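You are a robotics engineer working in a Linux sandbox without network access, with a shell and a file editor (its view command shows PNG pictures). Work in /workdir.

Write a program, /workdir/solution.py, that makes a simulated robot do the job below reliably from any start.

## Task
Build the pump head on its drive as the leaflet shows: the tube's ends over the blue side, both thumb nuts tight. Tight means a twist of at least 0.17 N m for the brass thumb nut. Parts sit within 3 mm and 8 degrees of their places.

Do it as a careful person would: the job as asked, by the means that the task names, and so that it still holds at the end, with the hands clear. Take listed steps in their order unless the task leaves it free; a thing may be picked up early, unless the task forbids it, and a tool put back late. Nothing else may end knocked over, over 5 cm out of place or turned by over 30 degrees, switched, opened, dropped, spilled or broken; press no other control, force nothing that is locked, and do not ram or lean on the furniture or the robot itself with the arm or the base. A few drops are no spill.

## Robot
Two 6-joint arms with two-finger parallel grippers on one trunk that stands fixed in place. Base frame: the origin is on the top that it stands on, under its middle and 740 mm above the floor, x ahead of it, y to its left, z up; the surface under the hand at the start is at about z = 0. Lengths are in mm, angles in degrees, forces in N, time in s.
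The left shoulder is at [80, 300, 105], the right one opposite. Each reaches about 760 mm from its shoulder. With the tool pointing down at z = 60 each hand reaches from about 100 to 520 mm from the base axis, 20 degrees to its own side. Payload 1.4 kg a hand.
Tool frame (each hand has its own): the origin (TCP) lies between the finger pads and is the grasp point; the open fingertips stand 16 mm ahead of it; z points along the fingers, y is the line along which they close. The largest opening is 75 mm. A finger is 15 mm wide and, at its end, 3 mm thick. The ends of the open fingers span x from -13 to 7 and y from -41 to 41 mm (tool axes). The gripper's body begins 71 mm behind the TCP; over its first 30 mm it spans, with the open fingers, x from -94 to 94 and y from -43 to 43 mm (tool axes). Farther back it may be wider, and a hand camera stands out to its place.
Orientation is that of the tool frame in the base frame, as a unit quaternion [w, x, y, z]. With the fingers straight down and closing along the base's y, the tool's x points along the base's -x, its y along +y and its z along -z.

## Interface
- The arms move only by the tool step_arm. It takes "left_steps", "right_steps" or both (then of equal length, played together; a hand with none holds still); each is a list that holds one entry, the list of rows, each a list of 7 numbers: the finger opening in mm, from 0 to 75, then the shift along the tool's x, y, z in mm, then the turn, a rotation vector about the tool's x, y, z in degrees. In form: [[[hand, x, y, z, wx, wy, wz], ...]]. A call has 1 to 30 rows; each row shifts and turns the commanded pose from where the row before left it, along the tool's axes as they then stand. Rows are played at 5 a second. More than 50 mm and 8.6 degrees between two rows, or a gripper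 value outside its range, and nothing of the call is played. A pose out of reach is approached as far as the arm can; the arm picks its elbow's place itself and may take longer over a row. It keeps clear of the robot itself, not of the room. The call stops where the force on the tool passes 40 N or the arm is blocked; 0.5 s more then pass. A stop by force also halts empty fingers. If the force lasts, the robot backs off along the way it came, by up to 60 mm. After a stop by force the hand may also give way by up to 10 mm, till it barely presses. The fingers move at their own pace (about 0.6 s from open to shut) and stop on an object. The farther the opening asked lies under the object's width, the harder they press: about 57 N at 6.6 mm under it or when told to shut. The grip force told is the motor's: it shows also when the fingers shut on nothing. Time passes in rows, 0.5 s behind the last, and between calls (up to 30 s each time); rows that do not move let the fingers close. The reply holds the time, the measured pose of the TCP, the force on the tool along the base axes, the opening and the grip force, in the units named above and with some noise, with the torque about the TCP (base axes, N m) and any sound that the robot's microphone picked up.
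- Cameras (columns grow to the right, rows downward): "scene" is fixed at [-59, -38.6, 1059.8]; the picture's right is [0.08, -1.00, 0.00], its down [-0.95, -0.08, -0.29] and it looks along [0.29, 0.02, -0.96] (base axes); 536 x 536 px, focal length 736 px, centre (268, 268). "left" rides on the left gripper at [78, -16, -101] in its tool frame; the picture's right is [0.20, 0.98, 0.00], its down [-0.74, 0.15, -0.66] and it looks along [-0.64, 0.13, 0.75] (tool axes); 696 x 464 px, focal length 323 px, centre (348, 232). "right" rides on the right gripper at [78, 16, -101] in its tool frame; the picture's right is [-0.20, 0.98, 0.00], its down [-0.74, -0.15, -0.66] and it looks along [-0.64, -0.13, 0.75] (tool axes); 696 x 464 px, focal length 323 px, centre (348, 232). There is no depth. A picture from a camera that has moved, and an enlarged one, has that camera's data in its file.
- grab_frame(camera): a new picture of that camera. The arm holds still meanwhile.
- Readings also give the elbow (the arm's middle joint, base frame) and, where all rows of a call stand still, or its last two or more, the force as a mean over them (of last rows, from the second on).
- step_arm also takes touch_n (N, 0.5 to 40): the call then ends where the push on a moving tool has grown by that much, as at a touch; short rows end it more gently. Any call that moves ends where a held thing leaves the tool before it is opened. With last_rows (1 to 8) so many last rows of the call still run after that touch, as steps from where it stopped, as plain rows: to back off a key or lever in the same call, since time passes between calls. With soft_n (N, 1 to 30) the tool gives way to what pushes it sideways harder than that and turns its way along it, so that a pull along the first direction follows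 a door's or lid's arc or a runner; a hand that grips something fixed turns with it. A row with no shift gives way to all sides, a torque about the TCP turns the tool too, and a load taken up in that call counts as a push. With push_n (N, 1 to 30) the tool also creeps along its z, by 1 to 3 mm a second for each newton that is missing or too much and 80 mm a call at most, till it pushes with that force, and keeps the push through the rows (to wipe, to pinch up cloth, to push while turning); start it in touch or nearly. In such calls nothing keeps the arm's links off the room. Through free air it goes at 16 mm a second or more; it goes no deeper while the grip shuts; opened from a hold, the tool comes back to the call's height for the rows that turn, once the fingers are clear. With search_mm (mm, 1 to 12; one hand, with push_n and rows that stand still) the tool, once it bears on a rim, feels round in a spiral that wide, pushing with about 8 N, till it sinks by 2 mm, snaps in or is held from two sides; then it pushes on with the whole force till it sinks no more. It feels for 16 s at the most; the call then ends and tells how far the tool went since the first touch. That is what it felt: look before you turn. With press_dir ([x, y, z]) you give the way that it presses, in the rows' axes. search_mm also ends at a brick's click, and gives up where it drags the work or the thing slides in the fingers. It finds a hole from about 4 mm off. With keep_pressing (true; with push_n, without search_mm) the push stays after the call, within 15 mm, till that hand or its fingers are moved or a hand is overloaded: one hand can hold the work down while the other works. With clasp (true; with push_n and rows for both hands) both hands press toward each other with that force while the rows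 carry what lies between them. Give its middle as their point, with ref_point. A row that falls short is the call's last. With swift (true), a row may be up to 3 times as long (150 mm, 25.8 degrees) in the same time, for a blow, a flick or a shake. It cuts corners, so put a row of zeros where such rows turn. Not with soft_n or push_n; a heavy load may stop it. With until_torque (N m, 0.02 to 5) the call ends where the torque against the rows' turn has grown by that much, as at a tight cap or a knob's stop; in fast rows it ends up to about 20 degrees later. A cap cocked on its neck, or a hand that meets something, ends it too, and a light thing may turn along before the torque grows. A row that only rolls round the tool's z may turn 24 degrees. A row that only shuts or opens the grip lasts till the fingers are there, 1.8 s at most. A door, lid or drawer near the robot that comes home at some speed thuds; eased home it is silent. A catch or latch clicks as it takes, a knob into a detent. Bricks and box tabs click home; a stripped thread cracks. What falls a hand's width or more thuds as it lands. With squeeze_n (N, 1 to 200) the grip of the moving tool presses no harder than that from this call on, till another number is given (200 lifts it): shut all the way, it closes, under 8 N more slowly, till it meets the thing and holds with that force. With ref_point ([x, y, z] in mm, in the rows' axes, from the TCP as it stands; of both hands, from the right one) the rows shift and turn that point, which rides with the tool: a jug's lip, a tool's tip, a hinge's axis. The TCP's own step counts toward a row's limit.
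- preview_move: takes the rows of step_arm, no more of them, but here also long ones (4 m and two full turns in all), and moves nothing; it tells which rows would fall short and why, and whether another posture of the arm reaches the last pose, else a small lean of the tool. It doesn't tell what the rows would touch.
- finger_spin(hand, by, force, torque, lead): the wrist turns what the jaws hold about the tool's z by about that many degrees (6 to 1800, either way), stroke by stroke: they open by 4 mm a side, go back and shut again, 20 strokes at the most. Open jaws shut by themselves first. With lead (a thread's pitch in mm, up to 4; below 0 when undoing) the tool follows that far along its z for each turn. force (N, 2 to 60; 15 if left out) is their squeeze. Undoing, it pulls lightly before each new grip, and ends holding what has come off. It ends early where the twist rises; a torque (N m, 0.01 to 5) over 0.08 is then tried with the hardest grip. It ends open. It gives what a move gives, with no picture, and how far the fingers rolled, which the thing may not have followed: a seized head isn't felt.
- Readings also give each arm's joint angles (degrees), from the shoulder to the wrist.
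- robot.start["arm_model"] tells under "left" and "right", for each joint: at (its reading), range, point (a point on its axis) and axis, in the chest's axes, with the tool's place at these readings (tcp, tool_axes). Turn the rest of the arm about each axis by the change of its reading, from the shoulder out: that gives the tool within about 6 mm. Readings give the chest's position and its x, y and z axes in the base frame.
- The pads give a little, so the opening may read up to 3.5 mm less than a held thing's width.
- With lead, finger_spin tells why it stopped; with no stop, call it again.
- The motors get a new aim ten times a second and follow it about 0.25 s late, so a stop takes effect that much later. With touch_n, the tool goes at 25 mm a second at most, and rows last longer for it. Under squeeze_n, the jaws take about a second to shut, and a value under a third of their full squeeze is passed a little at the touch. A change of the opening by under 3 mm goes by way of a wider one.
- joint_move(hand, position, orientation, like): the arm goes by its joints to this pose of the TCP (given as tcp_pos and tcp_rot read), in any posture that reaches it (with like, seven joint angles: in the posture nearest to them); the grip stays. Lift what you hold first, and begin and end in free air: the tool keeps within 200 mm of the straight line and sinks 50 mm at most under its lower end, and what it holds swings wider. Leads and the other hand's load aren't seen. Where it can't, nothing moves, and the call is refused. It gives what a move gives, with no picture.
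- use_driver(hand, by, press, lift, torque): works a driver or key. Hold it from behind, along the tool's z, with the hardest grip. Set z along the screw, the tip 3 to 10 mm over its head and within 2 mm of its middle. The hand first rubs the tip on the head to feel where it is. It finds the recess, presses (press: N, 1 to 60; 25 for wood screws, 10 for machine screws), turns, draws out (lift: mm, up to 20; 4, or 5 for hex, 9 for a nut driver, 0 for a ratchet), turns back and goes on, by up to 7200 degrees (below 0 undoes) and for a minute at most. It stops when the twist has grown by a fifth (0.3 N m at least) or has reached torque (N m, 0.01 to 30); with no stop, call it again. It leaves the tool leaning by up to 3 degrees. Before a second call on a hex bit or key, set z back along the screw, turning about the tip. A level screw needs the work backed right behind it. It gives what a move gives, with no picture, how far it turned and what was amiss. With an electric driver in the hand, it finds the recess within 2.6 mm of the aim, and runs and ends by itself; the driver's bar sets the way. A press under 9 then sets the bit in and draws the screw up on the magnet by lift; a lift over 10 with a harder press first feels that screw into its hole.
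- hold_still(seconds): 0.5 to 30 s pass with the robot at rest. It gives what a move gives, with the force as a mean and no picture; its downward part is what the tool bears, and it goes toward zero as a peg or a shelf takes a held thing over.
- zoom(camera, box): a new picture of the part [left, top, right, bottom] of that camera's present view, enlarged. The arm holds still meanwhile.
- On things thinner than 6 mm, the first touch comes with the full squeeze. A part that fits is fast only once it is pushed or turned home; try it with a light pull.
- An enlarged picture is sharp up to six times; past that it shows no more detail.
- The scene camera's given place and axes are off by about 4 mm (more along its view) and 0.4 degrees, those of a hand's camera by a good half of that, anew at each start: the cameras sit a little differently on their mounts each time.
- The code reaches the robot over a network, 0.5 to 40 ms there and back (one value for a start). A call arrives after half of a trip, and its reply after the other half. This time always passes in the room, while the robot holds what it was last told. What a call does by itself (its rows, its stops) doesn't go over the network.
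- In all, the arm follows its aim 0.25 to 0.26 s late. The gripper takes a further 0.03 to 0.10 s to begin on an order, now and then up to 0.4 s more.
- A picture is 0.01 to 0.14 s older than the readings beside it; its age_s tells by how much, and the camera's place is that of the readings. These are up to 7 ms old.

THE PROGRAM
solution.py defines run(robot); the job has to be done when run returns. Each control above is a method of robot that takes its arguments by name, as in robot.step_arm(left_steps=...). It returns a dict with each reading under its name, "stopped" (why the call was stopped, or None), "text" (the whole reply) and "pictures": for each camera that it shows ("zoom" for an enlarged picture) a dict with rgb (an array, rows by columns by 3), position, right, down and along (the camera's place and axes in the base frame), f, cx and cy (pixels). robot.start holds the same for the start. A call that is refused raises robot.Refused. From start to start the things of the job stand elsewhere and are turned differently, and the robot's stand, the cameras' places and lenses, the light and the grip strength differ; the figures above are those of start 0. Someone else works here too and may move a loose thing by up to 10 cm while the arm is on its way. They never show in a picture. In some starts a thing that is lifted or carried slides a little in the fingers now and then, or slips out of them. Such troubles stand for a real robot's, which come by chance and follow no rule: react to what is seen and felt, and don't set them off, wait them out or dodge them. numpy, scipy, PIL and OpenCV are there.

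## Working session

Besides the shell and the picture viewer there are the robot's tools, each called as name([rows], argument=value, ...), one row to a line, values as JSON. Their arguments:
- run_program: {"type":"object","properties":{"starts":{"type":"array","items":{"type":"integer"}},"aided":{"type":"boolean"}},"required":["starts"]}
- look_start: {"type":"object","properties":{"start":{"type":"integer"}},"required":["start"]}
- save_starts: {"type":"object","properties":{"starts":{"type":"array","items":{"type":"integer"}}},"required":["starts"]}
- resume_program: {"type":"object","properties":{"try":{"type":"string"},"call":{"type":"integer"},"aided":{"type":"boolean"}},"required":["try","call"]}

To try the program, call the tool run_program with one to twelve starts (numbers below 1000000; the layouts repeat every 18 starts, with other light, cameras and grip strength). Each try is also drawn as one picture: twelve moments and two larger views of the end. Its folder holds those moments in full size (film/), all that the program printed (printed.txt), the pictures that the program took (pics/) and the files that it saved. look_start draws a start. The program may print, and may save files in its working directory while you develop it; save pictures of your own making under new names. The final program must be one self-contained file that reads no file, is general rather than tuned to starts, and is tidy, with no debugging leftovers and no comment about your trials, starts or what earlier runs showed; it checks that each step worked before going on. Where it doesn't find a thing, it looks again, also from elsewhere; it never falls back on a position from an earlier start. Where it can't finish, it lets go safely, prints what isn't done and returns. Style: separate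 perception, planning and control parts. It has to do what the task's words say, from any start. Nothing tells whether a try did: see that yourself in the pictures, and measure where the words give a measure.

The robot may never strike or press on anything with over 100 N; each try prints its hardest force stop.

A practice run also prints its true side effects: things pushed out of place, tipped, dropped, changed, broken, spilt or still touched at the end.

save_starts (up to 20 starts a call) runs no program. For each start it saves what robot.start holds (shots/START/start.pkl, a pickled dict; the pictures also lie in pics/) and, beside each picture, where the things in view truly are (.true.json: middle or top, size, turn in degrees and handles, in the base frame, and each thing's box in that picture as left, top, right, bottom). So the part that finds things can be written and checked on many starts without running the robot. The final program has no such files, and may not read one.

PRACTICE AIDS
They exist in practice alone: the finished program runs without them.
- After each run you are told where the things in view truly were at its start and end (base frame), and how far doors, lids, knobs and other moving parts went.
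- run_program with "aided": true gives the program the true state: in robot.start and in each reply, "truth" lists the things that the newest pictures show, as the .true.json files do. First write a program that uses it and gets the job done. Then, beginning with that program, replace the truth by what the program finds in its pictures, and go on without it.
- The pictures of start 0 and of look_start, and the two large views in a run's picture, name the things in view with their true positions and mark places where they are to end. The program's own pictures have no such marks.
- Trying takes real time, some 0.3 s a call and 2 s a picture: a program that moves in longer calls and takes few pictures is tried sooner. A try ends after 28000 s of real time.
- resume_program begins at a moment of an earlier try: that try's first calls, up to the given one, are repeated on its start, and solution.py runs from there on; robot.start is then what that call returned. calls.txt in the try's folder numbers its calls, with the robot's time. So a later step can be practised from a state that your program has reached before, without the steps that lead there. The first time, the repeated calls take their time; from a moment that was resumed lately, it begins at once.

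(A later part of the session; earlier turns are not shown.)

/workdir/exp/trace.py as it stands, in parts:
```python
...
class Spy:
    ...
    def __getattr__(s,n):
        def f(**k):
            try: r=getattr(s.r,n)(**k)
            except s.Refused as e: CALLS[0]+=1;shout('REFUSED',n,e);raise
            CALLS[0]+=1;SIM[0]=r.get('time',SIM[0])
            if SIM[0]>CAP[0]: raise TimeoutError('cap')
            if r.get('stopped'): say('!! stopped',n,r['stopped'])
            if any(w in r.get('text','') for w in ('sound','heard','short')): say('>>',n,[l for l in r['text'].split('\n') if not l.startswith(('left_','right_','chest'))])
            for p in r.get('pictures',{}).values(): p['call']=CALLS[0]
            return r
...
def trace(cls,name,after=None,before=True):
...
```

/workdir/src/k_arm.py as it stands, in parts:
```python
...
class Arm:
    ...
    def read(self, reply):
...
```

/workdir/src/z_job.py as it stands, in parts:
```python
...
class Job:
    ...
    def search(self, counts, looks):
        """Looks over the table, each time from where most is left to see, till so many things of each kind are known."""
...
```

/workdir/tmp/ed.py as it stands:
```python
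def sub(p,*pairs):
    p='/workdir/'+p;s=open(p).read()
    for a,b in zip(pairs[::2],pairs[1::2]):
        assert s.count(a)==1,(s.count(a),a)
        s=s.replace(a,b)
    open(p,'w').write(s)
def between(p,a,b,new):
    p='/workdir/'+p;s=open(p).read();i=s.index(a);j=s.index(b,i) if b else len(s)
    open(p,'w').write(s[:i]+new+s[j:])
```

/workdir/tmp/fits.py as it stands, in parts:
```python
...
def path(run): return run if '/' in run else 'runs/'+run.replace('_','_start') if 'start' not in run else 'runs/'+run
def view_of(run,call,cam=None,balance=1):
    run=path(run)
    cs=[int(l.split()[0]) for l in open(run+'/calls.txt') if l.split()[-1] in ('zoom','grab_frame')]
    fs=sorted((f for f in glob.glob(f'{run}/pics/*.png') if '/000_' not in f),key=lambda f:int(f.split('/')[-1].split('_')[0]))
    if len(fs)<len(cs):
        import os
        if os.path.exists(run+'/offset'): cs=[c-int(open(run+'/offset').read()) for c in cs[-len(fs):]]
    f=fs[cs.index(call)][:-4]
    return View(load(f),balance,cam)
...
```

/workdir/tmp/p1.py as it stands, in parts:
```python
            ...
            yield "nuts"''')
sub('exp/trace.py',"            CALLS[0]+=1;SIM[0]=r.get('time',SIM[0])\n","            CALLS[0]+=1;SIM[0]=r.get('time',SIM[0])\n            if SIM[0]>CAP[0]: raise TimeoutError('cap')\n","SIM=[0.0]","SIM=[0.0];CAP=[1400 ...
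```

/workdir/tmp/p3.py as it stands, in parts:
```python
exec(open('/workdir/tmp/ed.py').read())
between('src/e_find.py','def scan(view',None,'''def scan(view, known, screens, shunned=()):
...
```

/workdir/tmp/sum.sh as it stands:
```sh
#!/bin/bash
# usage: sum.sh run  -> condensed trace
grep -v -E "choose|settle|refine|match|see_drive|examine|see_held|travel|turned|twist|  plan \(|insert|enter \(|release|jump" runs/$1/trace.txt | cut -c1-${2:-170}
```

```bash
cd /workdir && export OMP_NUM_THREADS=1 OPENBLAS_NUM_THREADS=1 && python3 tmp/fits.py 021_38:241,246,247 021_40:231 && sed -n 590,640p runs/021_start46/trace.txt | grep -v "choose\|travel" | cut -c1-200
```

```text
Traceback (most recent call last):
  File "/workdir/tmp/fits.py", line 39, in <module>
    e=list(es.values())[0];v=view_of(run,c,e['cam'],e['balance'])
                             ~~~~~~~^^^^^^^^^^^^^^^^^^^^^^^^^^^^^
  File "/workdir/tmp/fits.py", line 12, in view_of
    f=fs[cs.index(call)][:-4]
         ~~~~~~~~^^^^^^
ValueError: 241 is not in list
```

View /workdir/tmp/a.png

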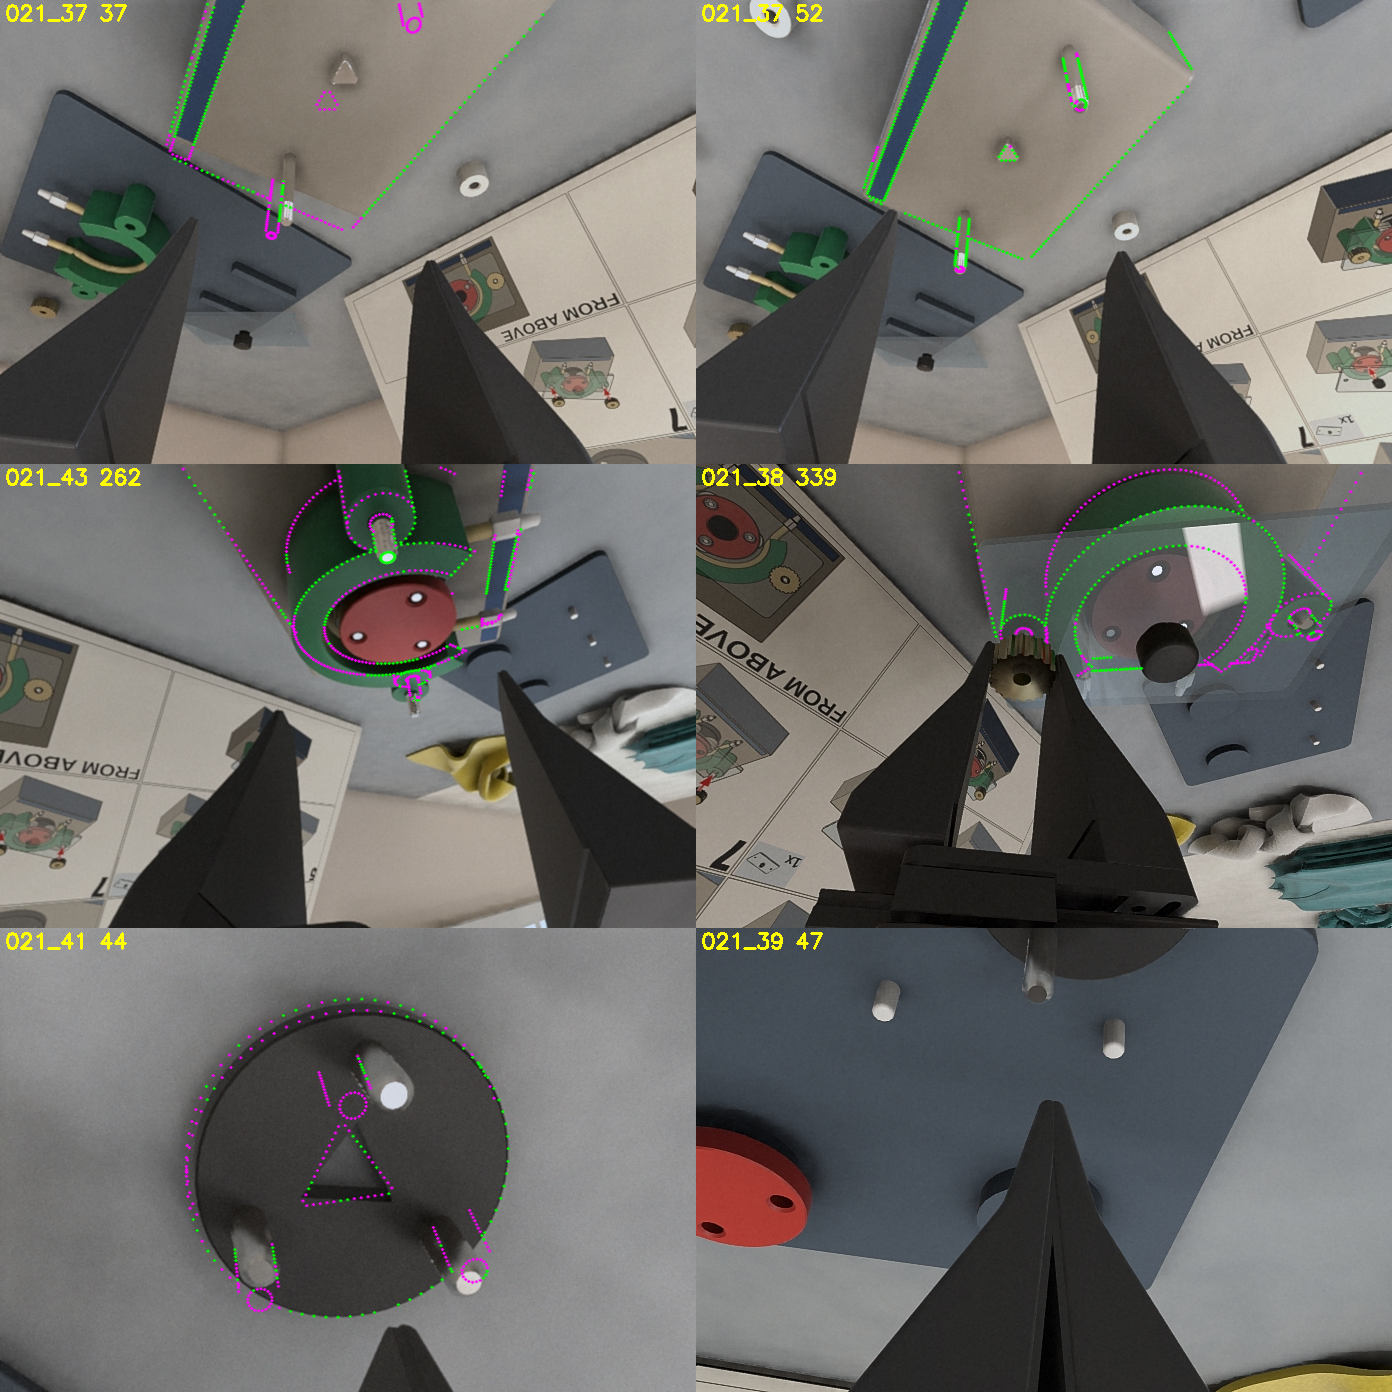

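```bash
cd /workdir && sed -n 28,40p runs/021_start38/calls.txt; grep -n "REFUSED" runs/021_start38/trace.txt | cut -c1-260; sed -n 20,48p runs/021_start38/trace.txt | cut -c1-200; head -3 runs/021_start38/calls.txt
```

```text
28 45.1 s step_arm
29 45.1 s zoom
30 45.2 s zoom
31 45.5 s zoom
32 51.0 s step_arm
33 52.0 s step_arm
34 52.9 s step_arm
35 55.3 s step_arm
36 56.2 s step_arm
37 57.1 s step_arm
38 58.2 s step_arm
39 58.2 s grab_frame
40 58.7 s zoom
44:  33    51s     REFUSED joint_move it found no way there; nothing moved
  13    32s     r travel -> q [-10.  19.  69.  84.  90.  55.] at [ 416. -324.  181.]
  14    32s       match fingertips s0.87 v1.0 pic14 moved [-3.9 -0.9  1.4  0.  -0.  -0.1]
  19    32s     scan from [ 385. -240.  277.] cpu 1 (() ())
  20    36s     r travel -> q [ -9. -28.  99.  82.  90.  -0.] at [ 235. -327.  238.]
  21    38s     l travel -> q [-10.  -1.  96.  84.  90.  55.] at [305. 306. 167.]
  22    38s       match fingertips s0.89 v1.0 pic22 moved [ 5.3 -1.9 -5.4 -0.1 -0.   0.1]
  27    38s       examine rotor board s0.86 v0.8 [289.0 359.1 -1.6] y-88.1 t2.2
  27    38s       examine rotor s0.91 v1.0 [174.1 387.1 -5.3] y85.6 t2.8
  27    38s     scan from [285. 234. 261.] cpu 3 ((rotor board[289.0 359.1 -1.6] y-88.1 t2.2 rotor[174.1 387.1 -5.3] y85.6 t2.8) ())
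  27    38s  mount (seat[ 0.  0. 58.])
  27    38s    plan (seat[ 0.  0. 58.])
  27    38s      choose -> 1.0 4.4 lean 0
  27    38s      choose -> -1.0 inf 
  27    38s    plan -> (left rotor[174.1 387.1 -5.3] y85.6 t2.8 seat[ 0.  0. 58.]) cpu 32
  27    38s   l meet_drive ()
  28    45s     l travel -> q [27. 18. 73. 84. 90.  0.] at [347. 151. 166.]
  29    45s       match fingertips s0.88 v1.0 pic29 moved [-0.1 -0.  -0.  -0.1 -0.   0.1]
  30    45s       match drive s0.97 v0.6 pic30 moved [ 4.3 12.8 -0.9  2.7  0.9  1. ]
  30    45s     l see_drive -> bias [ 0.14  2.56 -3.65  2.06  2.6  -1.05]
  31    45s       refine drive s0.97 v0.6 pic31 moved [0.1 0.  0.1 0.  0.  0. ]
  31    45s     l see_drive -> bias [ 0.17  2.61 -3.69  2.07  2.65 -1.03]
  31    45s   l pick (rotor[174.1 387.1 -5.3] y85.6 t2.8 seat[ 0.  0. 58.])
  31    45s      choose -> 1.0 4.5 lean 0
  32    51s     >> step_arm ['time: 51.0', "left hand out of reach, approached as far as the arm can: row 24 (row 24: the arm would meet the robot's body; short by 11.0 mm and 7.0 degrees)", "left joi
  33    51s     REFUSED joint_move it found no way there; nothing moved
  33    51s     SETBACK in jump the left arm cannot go there: it found no way there; nothing moved
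  33    51s  recover ()
  33    51s   l get_clear ()
  36    55s   r get_clear ()
1 1.4 s joint_move
2 2.7 s joint_move
3 3.1 s grab_frame
```

```bash
cd /workdir && export OMP_NUM_THREADS=1 OPENBLAS_NUM_THREADS=1 && python3 - <<'E'
exec(open('tmp/ed.py').read())
sub('exp/trace.py',"except s.Refused as e: CALLS[0]+=1;shout","except s.Refused as e: shout")
sub('tmp/fits.py',"    run=path(run)\n    cs=","    run=path(run)\n    if '021_' in run: call-=sum(int(l.split()[0])<=call for l in open(run+'/trace.txt') if 'REFUSED' in l)\n    cs=")
E
python3 tmp/fits.py 021_38:241,246,247 021_40:231 && sed -n 590,640p runs/021_start46/trace.txt | grep -v "choose\|travel" | cut -c1-200
```

```text
 410   510s         refine drive s0.92 v0.4 pic410 moved [ 0.1 -0.2  0.8 -0.   0.1 -0.1]
 410   510s       l see_drive -> bias [-2.17  1.17 -1.1   2.23 -2.05  4.78]
 411   510s         refine track s0.68 v0.8 pic411 moved [ 0.5  0.3 -0.4  0.1 -0.3 -0.1]
 411   510s         match track s0.72 v0.8 pic411 moved [ 0.1  0.1 -0.1  0.1 -0.1  0. ]
 411   510s       l see_held -> hold [  7.24 -38.68  41.18] axis [-14.2    0.78 -55.51] width 12.5
 411   510s       l see_work -> [-1.3 -1.9 46.9] y0.2 t0.3 lag [ 0.09  0.62 -2.15  0.73 -0.04  0.19] F [-4.9, 4.0, -3.1] T [0.01, -0.04, -0.04]
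 418   521s       l settle -> miss [ 1.62 -0.36  1.61] rot [-0.24 -0.27 -0.13]
 420   523s         refine drive s0.90 v0.4 pic420 moved [-0.1  0.4 -0.8  0.  -0.1  0.1]
 420   523s       l see_drive -> bias [-2.07  1.35 -1.62  2.63 -1.93  4.79]
 421   523s         refine track s0.70 v0.8 pic421 moved [-0.1 -0.1  0.1 -0.1 -0.  -0. ]
 421   523s         match track s0.71 v0.8 pic421 moved [-0.1 -0.1  0.1 -0.1 -0.  -0. ]
 421   523s       l see_held -> hold [  7.32 -38.68  41.06] axis [-14.24   0.83 -55.5 ] width 12.5
 421   523s       l see_work -> [-0.0 -0.1 44.3] y-0.2 t0.9 lag [ 0.1   1.88 -2.29  0.68 -0.05  0.09] F [-0.7, 0.1, -0.5] T [0.05, 0.0, -0.01]
 425   529s       l settle -> miss [-1.36  0.68 -3.01] rot [ 0.25 -0.08  0.21]
 426   529s         refine drive s0.93 v0.4 pic426 moved [ 0.1  0.1  0.8  0.  -0.  -0. ]
 426   529s       l see_drive -> bias [-2.06  1.25 -1.28  2.41 -1.88  4.82]
 427   529s         refine track s0.69 v0.8 pic427 moved [ 0.4  0.3 -0.4  0.1 -0.2 -0. ]
 427   529s         match track s0.72 v0.8 pic427 moved [-0.  0.  0.  0.  0.  0.]
 427   529s       l see_held -> hold [  7.31 -38.67  41.06] axis [-14.24   0.82 -55.5 ] width 12.5
 427   529s       l see_work -> [-0.9 -1.1 46.1] y0.3 t0.3 lag [ 0.15  0.51 -1.67  0.57  0.03  0.07] F [-1.8, 0.6, -2.3] T [-0.03, -0.02, 0.0]
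 434   541s       l settle -> miss [ 0.41 -1.04 -3.47] rot [0.18 0.2  0.08]
 436   542s         refine drive s0.91 v0.4 pic436 moved [-0.3 -0.1 -0.2  0.   0.1 -0.1]
 436   542s       l see_drive -> bias [-2.09  1.24 -1.28  2.38 -1.97  4.9 ]
 437   542s         refine track s0.71 v0.8 pic437 moved [-0.  -0.1  0.  -0.1 -0.1 -0.1]
 437   542s         match track s0.73 v0.8 pic437 moved [-0.  -0.1  0.1 -0.1 -0.1 -0.1]
 437   542s       l see_held -> hold [  7.37 -38.72  40.98] axis [-14.25   0.91 -55.49] width 12.5
 437   542s       l see_work -> [0.5 0.2 46.2] y-0.0 t0.4 lag [ 0.21  1.72 -2.14  0.65 -0.05  0.05] F [0.8, -0.4, 2.1] T [-0.12, 0.07, -0.1]
 441   549s       l settle -> miss [0.43 0.71 1.78] rot [-0.05 -0.8   0.22]
 442   549s         refine drive s0.90 v0.4 pic442 moved [-0.2  0.3  0.2  0.   0.1  0.1]
 442   549s       l see_drive -> bias [-2.08  1.15 -1.06  2.26 -2.04  4.86]
 443   549s         refine track s0.68 v0.8 pic443 moved [ 0.4  0.3 -0.3  0.2 -0.2  0. ]
 443   549s         match track s0.72 v0.8 pic443 moved [ 0.2  0.1 -0.1  0.1 -0.1  0.1]
 443   549s       l see_held -> hold [  7.18 -38.76  41.15] axis [-14.13   0.9  -55.52] width 12.5
 443   549s       l see_work -> [-0.4 1.2 51.2] y0.2 t0.9 lag [ 0.24  0.18 -0.68  0.01 -0.    0.16] F [1.2, -0.4, -0.8] T [0.04, -0.04, -0.02]
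 450   560s       l settle -> miss [ 1.07  0.37 -1.13] rot [ 0.12 -0.14  0.11]
 452   562s         refine drive s0.93 v0.3 pic452 moved [ 0.1 -0.6 -0.3 -0.2 -0.1  0. ]
 452   562s       l see_drive -> bias [-2.05  1.06 -0.99  2.14 -1.92  4.83]
 453   562s         refine track s0.71 v0.8 pic453 moved [-0.2 -0.1  0.1 -0.1  0.1  0. ]
 453   562s         match track s0.71 v0.8 pic453 moved [-0.1 -0.   0.  -0.   0.   0. ]
 453   562s       l see_held -> hold [  7.3  -38.68  41.09] axis [-14.19   0.9  -55.51] width 12.5
 453   562s       l see_work -> [-0.8 -0.1 39.0] y0.0 t1.2 lag [ 0.16  1.25 -1.97  0.69 -0.07  0.16] F [0.6, -0.2, -0.8] T [0.02, 0.06, -0.03]
 454   565s     l release ()
 458   569s       refine drive s0.35 v0.8 pic458 moved [-0.6  0.8  0.  -0.1  0.5  0.2]
 458   569s       match drive s0.57 v0.8 pic458 moved [-1.3  1.1  8.5  2.1 -0.  -0.2]
 458   569s     l see_drive -> bias [-2.33  3.92 -3.77  3.95 -2.74  5.  ]
 459   569s       refine track s0.77 v0.9 pic459 moved [-0.1 -0.   0.1  0.2  0.2  0.2]
 459   569s     l see_mounted -> track[-0.1 0.0 58.1] y0.2 t0.3
 459   569s  mount (seat[ 0.  0. 92.])
 459   569s    plan (seat[ 0.  0. 92.])
```

View /workdir/tmp/a.png

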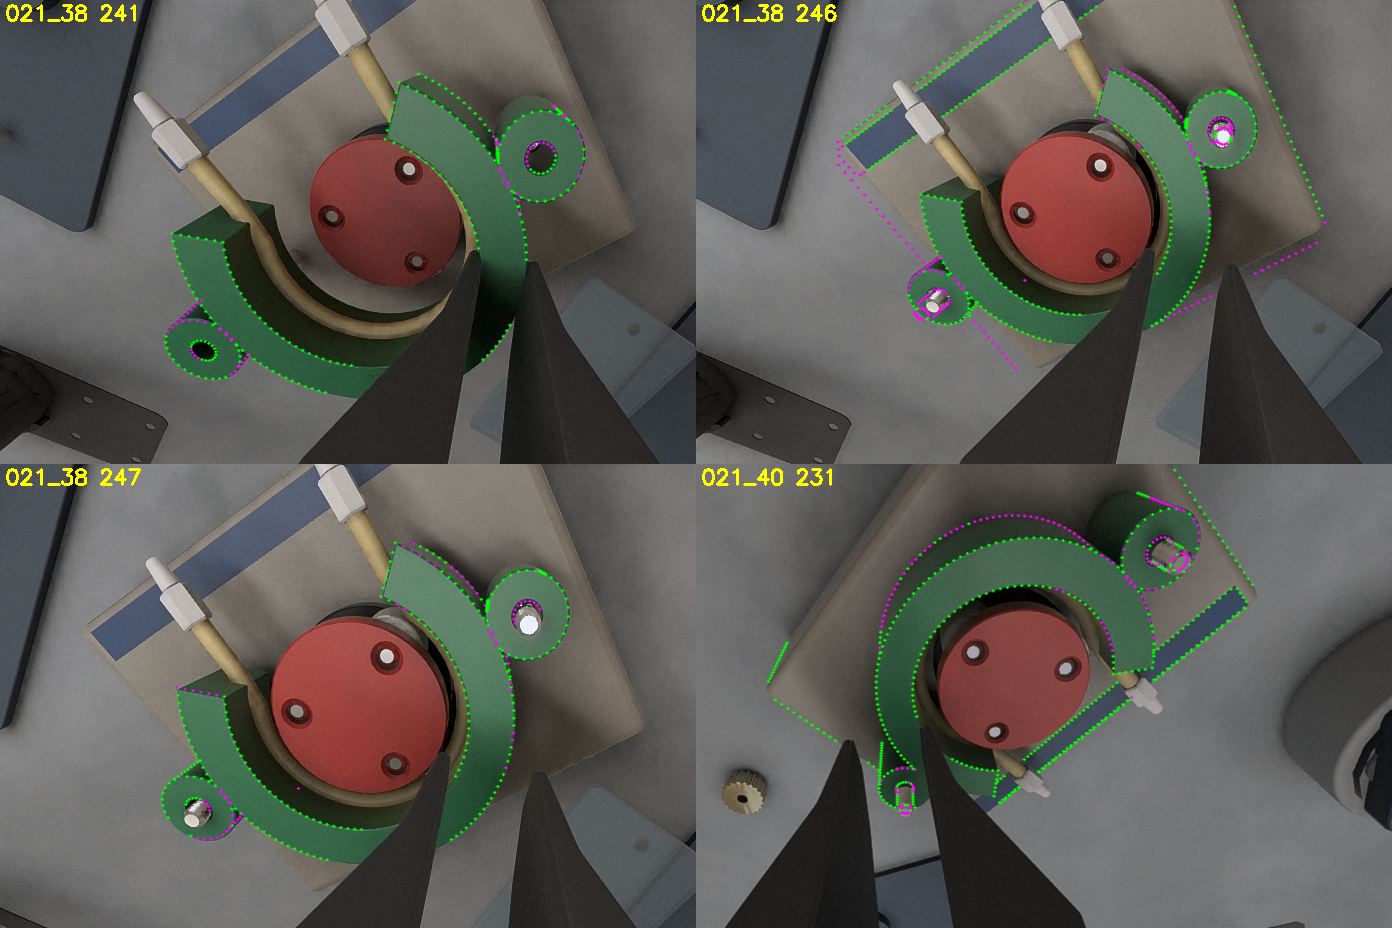

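```bash
cd /workdir && ls runs/021_start46 | head -20; python3 - <<'E'
import re,glob
for f in sorted(glob.glob('runs/02[01]_start*/trace.txt')):
    print('==',f)
    L=open(f).read().split('\n');cur=None;part=''
    for l in L:
        m=re.search(r'pick \((\w+)',l)
        if m: part=m.group(1)
        if ' enter (' in l:
            cur=[];t0=int(l.split()[1][:-1]);who=l.split()[2]
        if cur is not None and 'see_work ->' in l:
            m=re.search(r'-> \[(\S+) (\S+) (\S+)\] y(\S+) t(\S+)',l);cur.append(tuple(map(float,m.groups())))
        if cur is not None and ('release (' in l or 'SETBACK' in l or 'twist ->' in l):
            t=int(l.split()[1][:-1])
            print(f"{who} {part:6s} {t-t0:3d}s",' | '.join(f"{x:.1f} {y:.1f} {z:.1f}" for x,y,z,a,b in cur[2::2]),'SETBACK' if 'SETBACK' in l else '');cur=None
E
```

```text
calls.txt
film
film.png
fits.pkl
pics
printed.txt
scan12.jpg
scan12.pkl
scan19.jpg
scan19.pkl
scan25.jpg
scan25.pkl
scan31.jpg
scan31.pkl
scan39.jpg
scan39.pkl
scan45.jpg
scan45.pkl
scan517.jpg
scan517.pkl
== runs/020_start0/trace.txt
l rotor   18s -0.4 0.4 0.6 
l roller  21s 0.6 1.0 15.9 
l roller  21s 0.6 0.4 17.4 
l roller  21s -0.1 0.3 15.0 
l disc    20s -0.1 0.3 1.5 
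l track   26s -0.1 0.2 36.5 
r cover   25s 0.4 0.4 4.8 
l nut     33s 0.3 0.3 6.0 
r nut     37s -0.2 0.1 5.5 
== runs/020_start6/trace.txt
l rotor   27s -0.1 -0.8 0.5 
l roller  18s 0.0 -0.6 15.2 
r roller  85s 1.9 -0.9 25.9 | -3.0 0.7 24.4 | 1.1 -1.2 25.5 | -2.0 0.2 25.5 | -1.6 -0.3 24.9 SETBACK
r roller  24s 1.0 1.2 14.6 
l roller  25s -0.3 -0.3 14.1 
l disc    20s -0.3 0.4 0.6 
r track   26s 1.5 -1.0 35.2 
r cover   26s 0.1 -0.6 2.4 
l nut     35s -0.9 -0.2 4.9 
l nut     32s -0.3 -0.5 5.0 
== runs/021_start37/trace.txt
== runs/021_start38/trace.txt
l rotor   23s 0.3 0.3 1.7 
l roller  19s -0.3 -0.6 16.0 
l roller  23s 0.3 -0.2 17.3 
l roller  24s -0.3 -0.2 15.6 
l disc    21s 0.2 -0.3 0.8 
l track   25s -0.1 -0.0 37.3 
l cover   19s -0.4 0.8 8.1 
l nut     27s -2.0 -0.4 3.2 SETBACK
== runs/021_start39/trace.txt
== runs/021_start40/trace.txt
r rotor   23s 0.7 0.3 0.5 
l roller  21s -0.7 0.4 12.5 
r roller  14s 0.0 -0.4 14.9 
r roller  26s -0.5 -0.3 15.3 
r disc    13s -0.4 -0.3 1.1 
r track   27s -0.1 -0.2 38.8 
r cover   21s 0.4 -0.3 4.0 
r nut     35s -0.1 -0.3 5.2 
r nut     30s -0.2 -0.2 5.7 
== runs/021_start41/trace.txt
== runs/021_start43/trace.txt
l rotor   24s -0.0 -0.9 1.0 
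l roller  23s 0.2 -0.0 15.8 
l roller  18s -0.1 -0.0 15.0 
l roller  25s -0.2 0.1 15.4 
l disc    16s 0.2 0.2 0.9 
l track   25s -0.1 -0.2 39.2 
== runs/021_start45/trace.txt
l rotor   19s -0.0 0.0 0.3 
l roller  24s 0.7 0.3 16.5 
l roller  24s 0.0 0.7 12.5 
r roller  16s -0.7 0.3 14.7 
l disc    15s -0.1 -0.2 0.6 
r track   30s 0.2 1.4 35.5 
r cover   37s 3.1 1.3 14.1 | -0.3 -0.7 3.1 
r nut     38s 0.0 -1.1 4.7 
r nut     33s -0.1 -0.8 5.1 
== runs/021_start46/trace.txt
l rotor   23s 0.0 -0.4 2.2 
l roller  26s -0.2 -1.0 20.2 
l roller  26s 0.7 0.1 13.8 
l roller  24s -0.8 0.2 18.7 
l disc    21s -0.6 -0.6 0.7 
l track   91s -1.0 0.3 46.4 | -0.1 0.2 45.1 | 0.8 1.4 46.9 | -0.1 0.0 43.7 | 0.0 -0.2 45.9 SETBACK
l track  104s -0.8 0.7 46.3 | -0.0 0.4 46.2 | -0.0 -0.1 44.3 | 0.5 0.2 46.2 | -0.8 -0.1 39.0 
r cover   25s  SETBACK
r cover    8s  SETBACK
l cover   29s 0.4 -1.0 8.5 
l nut     36s -0.5 0.5 4.9 
l nut     97s -0.4 1.4 4.1 | 2.2 0.6 2.7 | 3.1 0.2 3.1 | 2.3 0.3 2.9 | 2.6 -0.2 3.5 SETBACK
l nut     95s 1.2 1.0 1.4 | 0.9 1.5 1.1 | 0.5 1.7 -0.5 | 1.3 1.0 1.6 | 1.6 0.9 1.6 SETBACK
l nut     94s 1.7 0.3 2.2 | 1.7 0.9 1.7 | 5.8 -1.5 6.9 | 1.3 1.4 9.0 | -1.5 -0.1 10.7 SETBACK
== runs/021_start47/trace.txt
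l rotor   22s 1.1 -0.6 0.9 
r roller  24s -0.1 -0.5 17.8 
l roller  23s -0.1 0.2 13.1 
l roller  23s -0.4 0.4 15.9 
l disc    18s 0.3 -0.4 0.4 
r track   28s -0.3 0.3 35.6 
r cover   24s -0.7 -0.6 6.7 
r nut     31s 1.0 0.2 5.3 
r nut     31s -0.1 -0.4 5.4 
== runs/021_start48/trace.txt
l rotor   40s 1.0 -1.7 9.5 | -0.1 -0.9 5.2 
r roller  41s -1.1 -1.3 22.5 | 0.1 0.3 14.5 
l roller 100s -0.6 -0.2 22.1 | -1.3 0.4 22.0 | -1.5 -0.3 24.0 | -0.0 -0.5 24.5 | -1.9 -0.3 25.8 SETBACK
l roller 104s -2.4 0.1 25.5 | -1.1 -0.3 25.0 | -1.7 0.8 25.4 | -2.2 0.5 25.7 | -1.5 0.3 25.4 SETBACK
l roller  97s -2.0 0.2 26.1 | -2.1 0.6 26.4 | -0.9 0.5 27.3 | -1.7 1.0 25.7 | -1.8 0.2 26.4 SETBACK
l roller  97s -0.4 0.0 27.0 | -1.2 -0.2 26.3 | -1.1 0.8 28.3 | 0.1 0.2 27.8 | -0.3 0.1 26.9 SETBACK
== runs/021_start49/trace.txt
l rotor   20s -0.1 -0.9 0.1 
l roller  19s 0.5 -0.3 14.6 
l roller  18s 0.3 0.2 13.8 
l roller  24s -0.2 -0.0 16.2 
l disc    22s -0.1 -0.2 1.0 
l track   15s -0.3 -0.1 36.9 
l cover   21s -0.7 -0.1 2.3 
l nut     34s -0.8 -0.3 5.1 
l nut     30s -0.6 -0.1 5.0 
== runs/021_start50/trace.txt
l rotor   23s 0.7 0.2 4.3 
r roller  20s -0.0 0.4 15.4 
r roller  26s 0.6 0.2 14.4 
r roller  24s -0.1 0.1 13.9 
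r disc    15s -0.1 -0.1 0.6 
r track   24s -0.7 0.2 34.4 
r cover   21s -0.8 -0.6 3.2 
r nut     36s -0.2 -0.7 4.8 
r nut     36s -0.8 -0.4 5.6 
```

```bash
cd /workdir && export OMP_NUM_THREADS=1 OPENBLAS_NUM_THREADS=1 && n=$(grep -n "pick (roller" runs/021_start48/trace.txt | sed -n 2p | cut -d: -f1); sed -n "$n,+150p" runs/021_start48/trace.txt | grep -v "choose\|travel\|refine roller" | cut -c1-200
```

```text
 851   793s   l pick (roller[407.8 185.6 -0.3] y0.0 t1.0 seat[-16.  -9.   8.])
 853   795s       match roller s0.93 v1.0 pic853 moved [ 0.   2.7  4.2  1.1 -1.4 -0. ]
 854   795s       match rotor board s0.97 v0.2 pic853 moved [11.  -0.2  0.4 -0.1  0.4  0.1]
 854   795s       match disc s0.93 v1.0 pic853 moved [ 3.   2.7  1.2  0.9 -0.5 -0.3]
 854   795s     l see_loose -> roller[410.1 188.6 -0.3] y0.0 t0.9
 856   799s     l settle -> miss [-3.84  1.78 -0.37] rot [ 0.11  0.4  -0.33]
 860   804s     l settle -> miss [ 0.25 -0.65 -2.7 ] rot [-0.35 -0.03 -0.29]
 864   808s     l see_held -> hold [ 1.28 -0.   21.61] axis [ -0.92   0.   -57.29] width 17.7
 864   808s   l insert (seat[-16.  -9.   8.])
 864   808s     l enter (seat[-16.  -9.   8.])
 866   813s         match drive s0.93 v0.7 pic866 moved [ 1.8 -2.9  1.9  0.1 -1.3 -0.2]
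 866   813s       l see_drive -> bias [-0.04  3.23 -4.3   4.    2.49 -6.18]
 867   813s       l see_held -> hold [ 1.22 -0.   21.73] axis [ -1.06   0.   -57.29] width 17.7
 867   813s         refine rotor s0.79 v0.7 pic867 moved [ 0.2 -0.2  0.   0.  -0.   0. ]
 867   813s       l see_work -> [5.0 -1.6 64.0] y60.1 t2.6 lag [-0.14  1.63 -1.31  0.56 -0.2  -0.07] F [0.5, -0.5, 0.9] T [0.03, 0.01, 0.01]
 871   820s       l settle -> miss [-1.49 -0.04 -2.5 ] rot [ 0.   -0.21 -0.15]
 872   820s         refine drive s0.90 v0.6 pic872 moved [ 0.3 -0.4 -0.4 -0.1  0.2  0.1]
 872   820s       l see_drive -> bias [ 0.1   3.09 -4.15  3.99  2.71 -6.13]
 873   820s       l see_held -> hold [ 1.3  -0.   21.65] axis [ -1.13   0.   -57.29] width 17.7
 873   820s         refine rotor s0.79 v0.5 pic873 moved [ 0.1  0.1  0.  -0.   0.   0.3]
 873   820s       l see_work -> [1.5 0.9 25.0] y59.5 t0.5 lag [-0.12  0.94 -0.87 -0.44  0.21  0.25] F [-0.4, 1.4, -0.1] T [0.02, 0.05, -0.01]
 880   832s       l settle -> miss [0.3  0.17 2.1 ] rot [-0.26 -0.44  0.12]
 882   834s         refine drive s0.88 v0.6 pic882 moved [-0.4  0.6 -0.2  0.1  0.1  0. ]
 882   834s       l see_drive -> bias [ 0.12  3.12 -4.24  3.93  2.77 -6.12]
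 883   834s       l see_held -> hold [ 1.24 -0.   21.76] axis [ -1.23   0.   -57.29] width 17.7
 883   834s         refine rotor s0.80 v0.4 pic883 moved [-0.  -0.   0.   0.   0.   0.1]
 883   834s       l see_work -> [-0.6 -0.2 22.1] y59.8 t0.4 lag [-0.17  1.57 -1.25  0.12  0.16  0.31] F [-0.1, 1.3, -0.3] T [0.0, 0.02, -0.01]
 887   840s       l settle -> miss [-0.87  0.32 -3.24] rot [ 0.1  -0.2   0.06]
 888   840s         refine drive s0.90 v0.6 pic888 moved [ 0.3 -0.3  0.1  0.  -0.1  0.1]
 888   840s       l see_drive -> bias [ 0.08  3.02 -4.06  3.86  2.65 -6.22]
 889   840s       l see_held -> hold [ 1.31 -0.   21.65] axis [ -1.25   0.   -57.29] width 17.7
 889   840s         refine rotor s0.81 v0.5 pic889 moved [-0.  -0.   0.   0.   0.  -0.2]
 889   840s       l see_work -> [1.3 0.1 23.7] y60.2 t0.1 lag [-0.14  1.14 -0.78 -0.12  0.14  0.1 ] F [-1.1, 0.5, 0.1] T [-0.01, 0.02, -0.03]
 896   851s       l settle -> miss [-0.12  0.85 -0.75] rot [ 0.02 -0.12  0.13]
 898   853s         refine drive s0.90 v0.6 pic898 moved [-0.6  0.2  0.1 -0.   0.1  0. ]
 898   853s       l see_drive -> bias [ 0.05  3.13 -4.22  3.91  2.72 -6.26]
 899   853s       l see_held -> hold [ 1.21 -0.   21.77] axis [ -1.08   0.   -57.29] width 17.7
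 899   853s         refine rotor s0.82 v0.4 pic899 moved [-0.   0.1  0.   0.   0.   0.1]
 899   853s       l see_work -> [-1.3 0.4 22.0] y59.9 t0.0 lag [-0.18  1.79 -1.83  0.6   0.03 -0.15] F [-1.6, 1.7, -0.7] T [-0.02, 0.01, 0.0]
 903   859s       l settle -> miss [-0.24 -0.85 -2.42] rot [-0.16 -0.68 -0.03]
 904   859s         refine drive s0.88 v0.6 pic904 moved [ 0.4 -0.4  0.2  0.  -0.1 -0.1]
 904   859s       l see_drive -> bias [ 0.    3.09 -4.13  3.93  2.59 -6.19]
 905   859s       l see_held -> hold [ 1.17 -0.   21.84] axis [ -1.16   0.   -57.29] width 17.7
 905   859s         refine rotor s0.80 v0.5 pic905 moved [-0.  -0.   0.   0.   0.  -0.2]
 905   859s       l see_work -> [0.0 0.7 24.3] y60.3 t0.6 lag [-0.19  1.42 -1.09  0.03  0.02  0.08] F [0.3, 0.0, 0.4] T [0.01, 0.02, 0.0]
 912   871s       l settle -> miss [ 0.2   0.35 -0.9 ] rot [-0.18 -0.22 -0.1 ]
 914   873s         refine drive s0.92 v0.6 pic914 moved [-0.3  0.3 -0.2 -0.   0.1  0.1]
 914   873s       l see_drive -> bias [ 0.05  3.1  -4.17  3.9   2.71 -6.2 ]
 915   873s       l see_held -> hold [ 1.36 -0.   21.58] axis [ -1.16   0.   -57.29] width 17.7
 915   873s         refine rotor s0.80 v0.5 pic915 moved [-0. -0.  0.  0.  0.  0.]
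 915   873s       l see_work -> [-1.5 -0.3 24.0] y59.8 t0.1 lag [-0.13  1.58 -1.72  0.4   0.13  0.26] F [-1.9, 1.2, -0.4] T [-0.03, 0.0, 0.02]
 919   879s       l settle -> miss [-0.39 -0.54 -4.06] rot [-0.27 -0.63 -0.19]
 920   879s         refine drive s0.89 v0.6 pic920 moved [ 0.8 -0.5  0.2 -0.2 -0.1  0.1]
 920   879s       l see_drive -> bias [ 0.12  3.12 -4.16  4.04  2.71 -6.19]
 921   879s       l see_held -> hold [ 1.26 -0.   21.72] axis [ -1.18   0.   -57.29] width 17.7
```

```bash
cd /workdir && export OMP_NUM_THREADS=1 OPENBLAS_NUM_THREADS=1 && grep -c REFUSED runs/021_start48/trace.txt; python3 tmp/fits.py 021_48:873,883,889,899,915,921; tmp/sum.sh 021_start48 150 | head -70
```

```text
0
   0     0s  survey ()
   2     3s    search ((leaflet drive rotor roller disc track cover nut) 7)
  12     3s     scan from [  13.   46. 1067.] cpu 22 ((leaflet[629.6 100.7 -4.6] y-90.8 t0.3 drive[392.5 41.6 -1.5] y23.7 t0.2 housing board[323.6 -18
  19    29s     scan from [386. 245. 275.] cpu 2 (() ())
  27    36s     scan from [ 224. -419.  270.] cpu 1 (() ())
  34    43s     scan from [288. 228. 266.] cpu 2 (() ())
  41    51s     scan from [ 287. -227.  271.] cpu 1 (() ())
  48    57s     scan from [307. 325. 267.] cpu 2 (() ())
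  55    63s     scan from [ 206. -307.  270.] cpu 1 (() ())
  55    63s  mount (seat[ 0.  0. 58.])
  55    63s      search ((rotor) 16)
  65    63s       scan from [  13.   46. 1067.] cpu 2 (() ())
  72    71s       scan from [389. 247. 275.] cpu 2 (() (rotor[321.4 399.8 6.7] y98.9 t0.4))
  78    78s       scan from [227. 420. 268.] cpu 2 (() (rotor[314.3 420.6 0.5] y105.5 t2.8))
  84    82s       scan from [197. 245. 268.] cpu 2 (() ())
  90    88s       scan from [290. 229. 267.] cpu 2 (() (rotor[360.1 535.8 7.7] y59.2 t2.0))
  96    93s       scan from [307. 323. 268.] cpu 2 (() ())
 103   100s       scan from [ 385. -244.  281.] cpu 0 (() ())
 109   102s       scan from [ 294. -228.  270.] cpu 1 (() ())
 115   108s       scan from [ 227. -420.  271.] cpu 1 (() ())
 122   116s       scan from [314. 469. 268.] cpu 2 (() ())
 129   124s       scan from [ 305. -323.  270.] cpu 1 (() ())
 135   128s       scan from [ 240. -139.  271.] cpu 1 (() ())
 142   134s       scan from [207. 307. 266.] cpu 2 (() ())
 149   140s       scan from [ 206. -307.  271.] cpu 1 (() ())
 156   146s       scan from [ 94. -32. 269.] cpu 2 (() ())
 162   151s       scan from [237. 138. 267.] cpu 2 (() ())
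 162   151s     SETBACK in plan no rotor can be found
 162   151s  recover ()
 162   151s   l get_clear ()
 165   156s   r get_clear ()
 167   158s  mount (seat[ 0.  0. 58.])
 167   158s      search ((rotor) 16)
 177   158s       scan from [  13.   46. 1067.] cpu 2 (() ())
 183   164s       scan from [288. 228. 268.] cpu 2 (() ())
 189   168s       scan from [387. 245. 277.] cpu 3 (() (rotor[318.6 405.5 -2.7] y99.5 t3.4 rotor[147.1 623.5 9.1] y0.8 t2.5))
 195   175s       scan from [198. 245. 268.] cpu 3 (() ())
 201   180s       scan from [227. 418. 268.] cpu 2 (() (rotor[312.1 421.3 0.8] y94.5 t6.9))
 207   185s       scan from [316. 469. 267.] cpu 2 (() ())
 214   197s       scan from [332.  -7. 289.] cpu 2 (() ())
 221   207s       scan from [ 291. -229.  269.] cpu 1 (() ())
 227   212s       scan from [ 227. -419.  270.] cpu 1 (() ())
 233   217s       scan from [ 209. -308.  270.] cpu 1 (() ())
 240   222s       scan from [206. 307. 267.] cpu 2 (() ())
 246   226s       scan from [307. 324. 269.] cpu 2 (() ())
 252   231s       scan from [242. 140. 268.] cpu 2 (() ())
 259   238s       scan from [ 236. -139.  271.] cpu 1 (() ())
 265   242s       scan from [ 305. -322.  273.] cpu 1 (() ())
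 272   249s       scan from [414. 485. 286.] cpu 1 (() ())
 272   249s     SETBACK in plan no rotor can be found
 272   249s  recover ()
 272   249s   l get_clear ()
 275   254s   r get_clear ()
 277   256s  mount (seat[ 0.  0. 58.])
 277   256s      search ((rotor) 16)
 287   256s       scan from [  13.   46. 1067.] cpu 2 (() ())
 293   264s       scan from [388. 246. 278.] cpu 2 (() (rotor[323.2 398.2 9.8] y86.2 t4.7))
 299   271s       scan from [226. 420. 268.] cpu 2 (() (rotor[313.0 420.4 2.5] y106.7 t2.4))
 305   275s       scan from [197. 246. 268.] cpu 2 (() ())
 311   281s       scan from [317. 470. 267.] cpu 2 (() ())
 318   289s       scan from [ 286. -226.  271.] cpu 1 (() ())
 324   295s       scan from [ 225. -419.  270.] cpu 1 (() ())
 331   302s       scan from [287. 229. 266.] cpu 2 (() (rotor[312.3 416.6 1.9] y103.6 t4.3 rotor[321.3 502.8 2.2] y94.3 t1.6))
 337   310s       scan from [412. 487. 286.] cpu 1 (() (rotor[319.4 409.9 1.2] y95.2 t3.1))
 343   316s       scan from [307. 326. 269.] cpu 2 (() (rotor[504.4 574.4 6.0] y83.4 t3.6))
 349   321s       scan from [325. 437. 273.] cpu 1 (() ())
 356   331s       scan from [332.  -7. 289.] cpu 2 (() ())
 363   340s       scan from [207. 306. 266.] cpu 2 (() ())
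 369   346s       scan from [230.  17. 278.] cpu 2 (() ())
 376   352s       scan from [ 204. -308.  270.] cpu 1 (() ())
```

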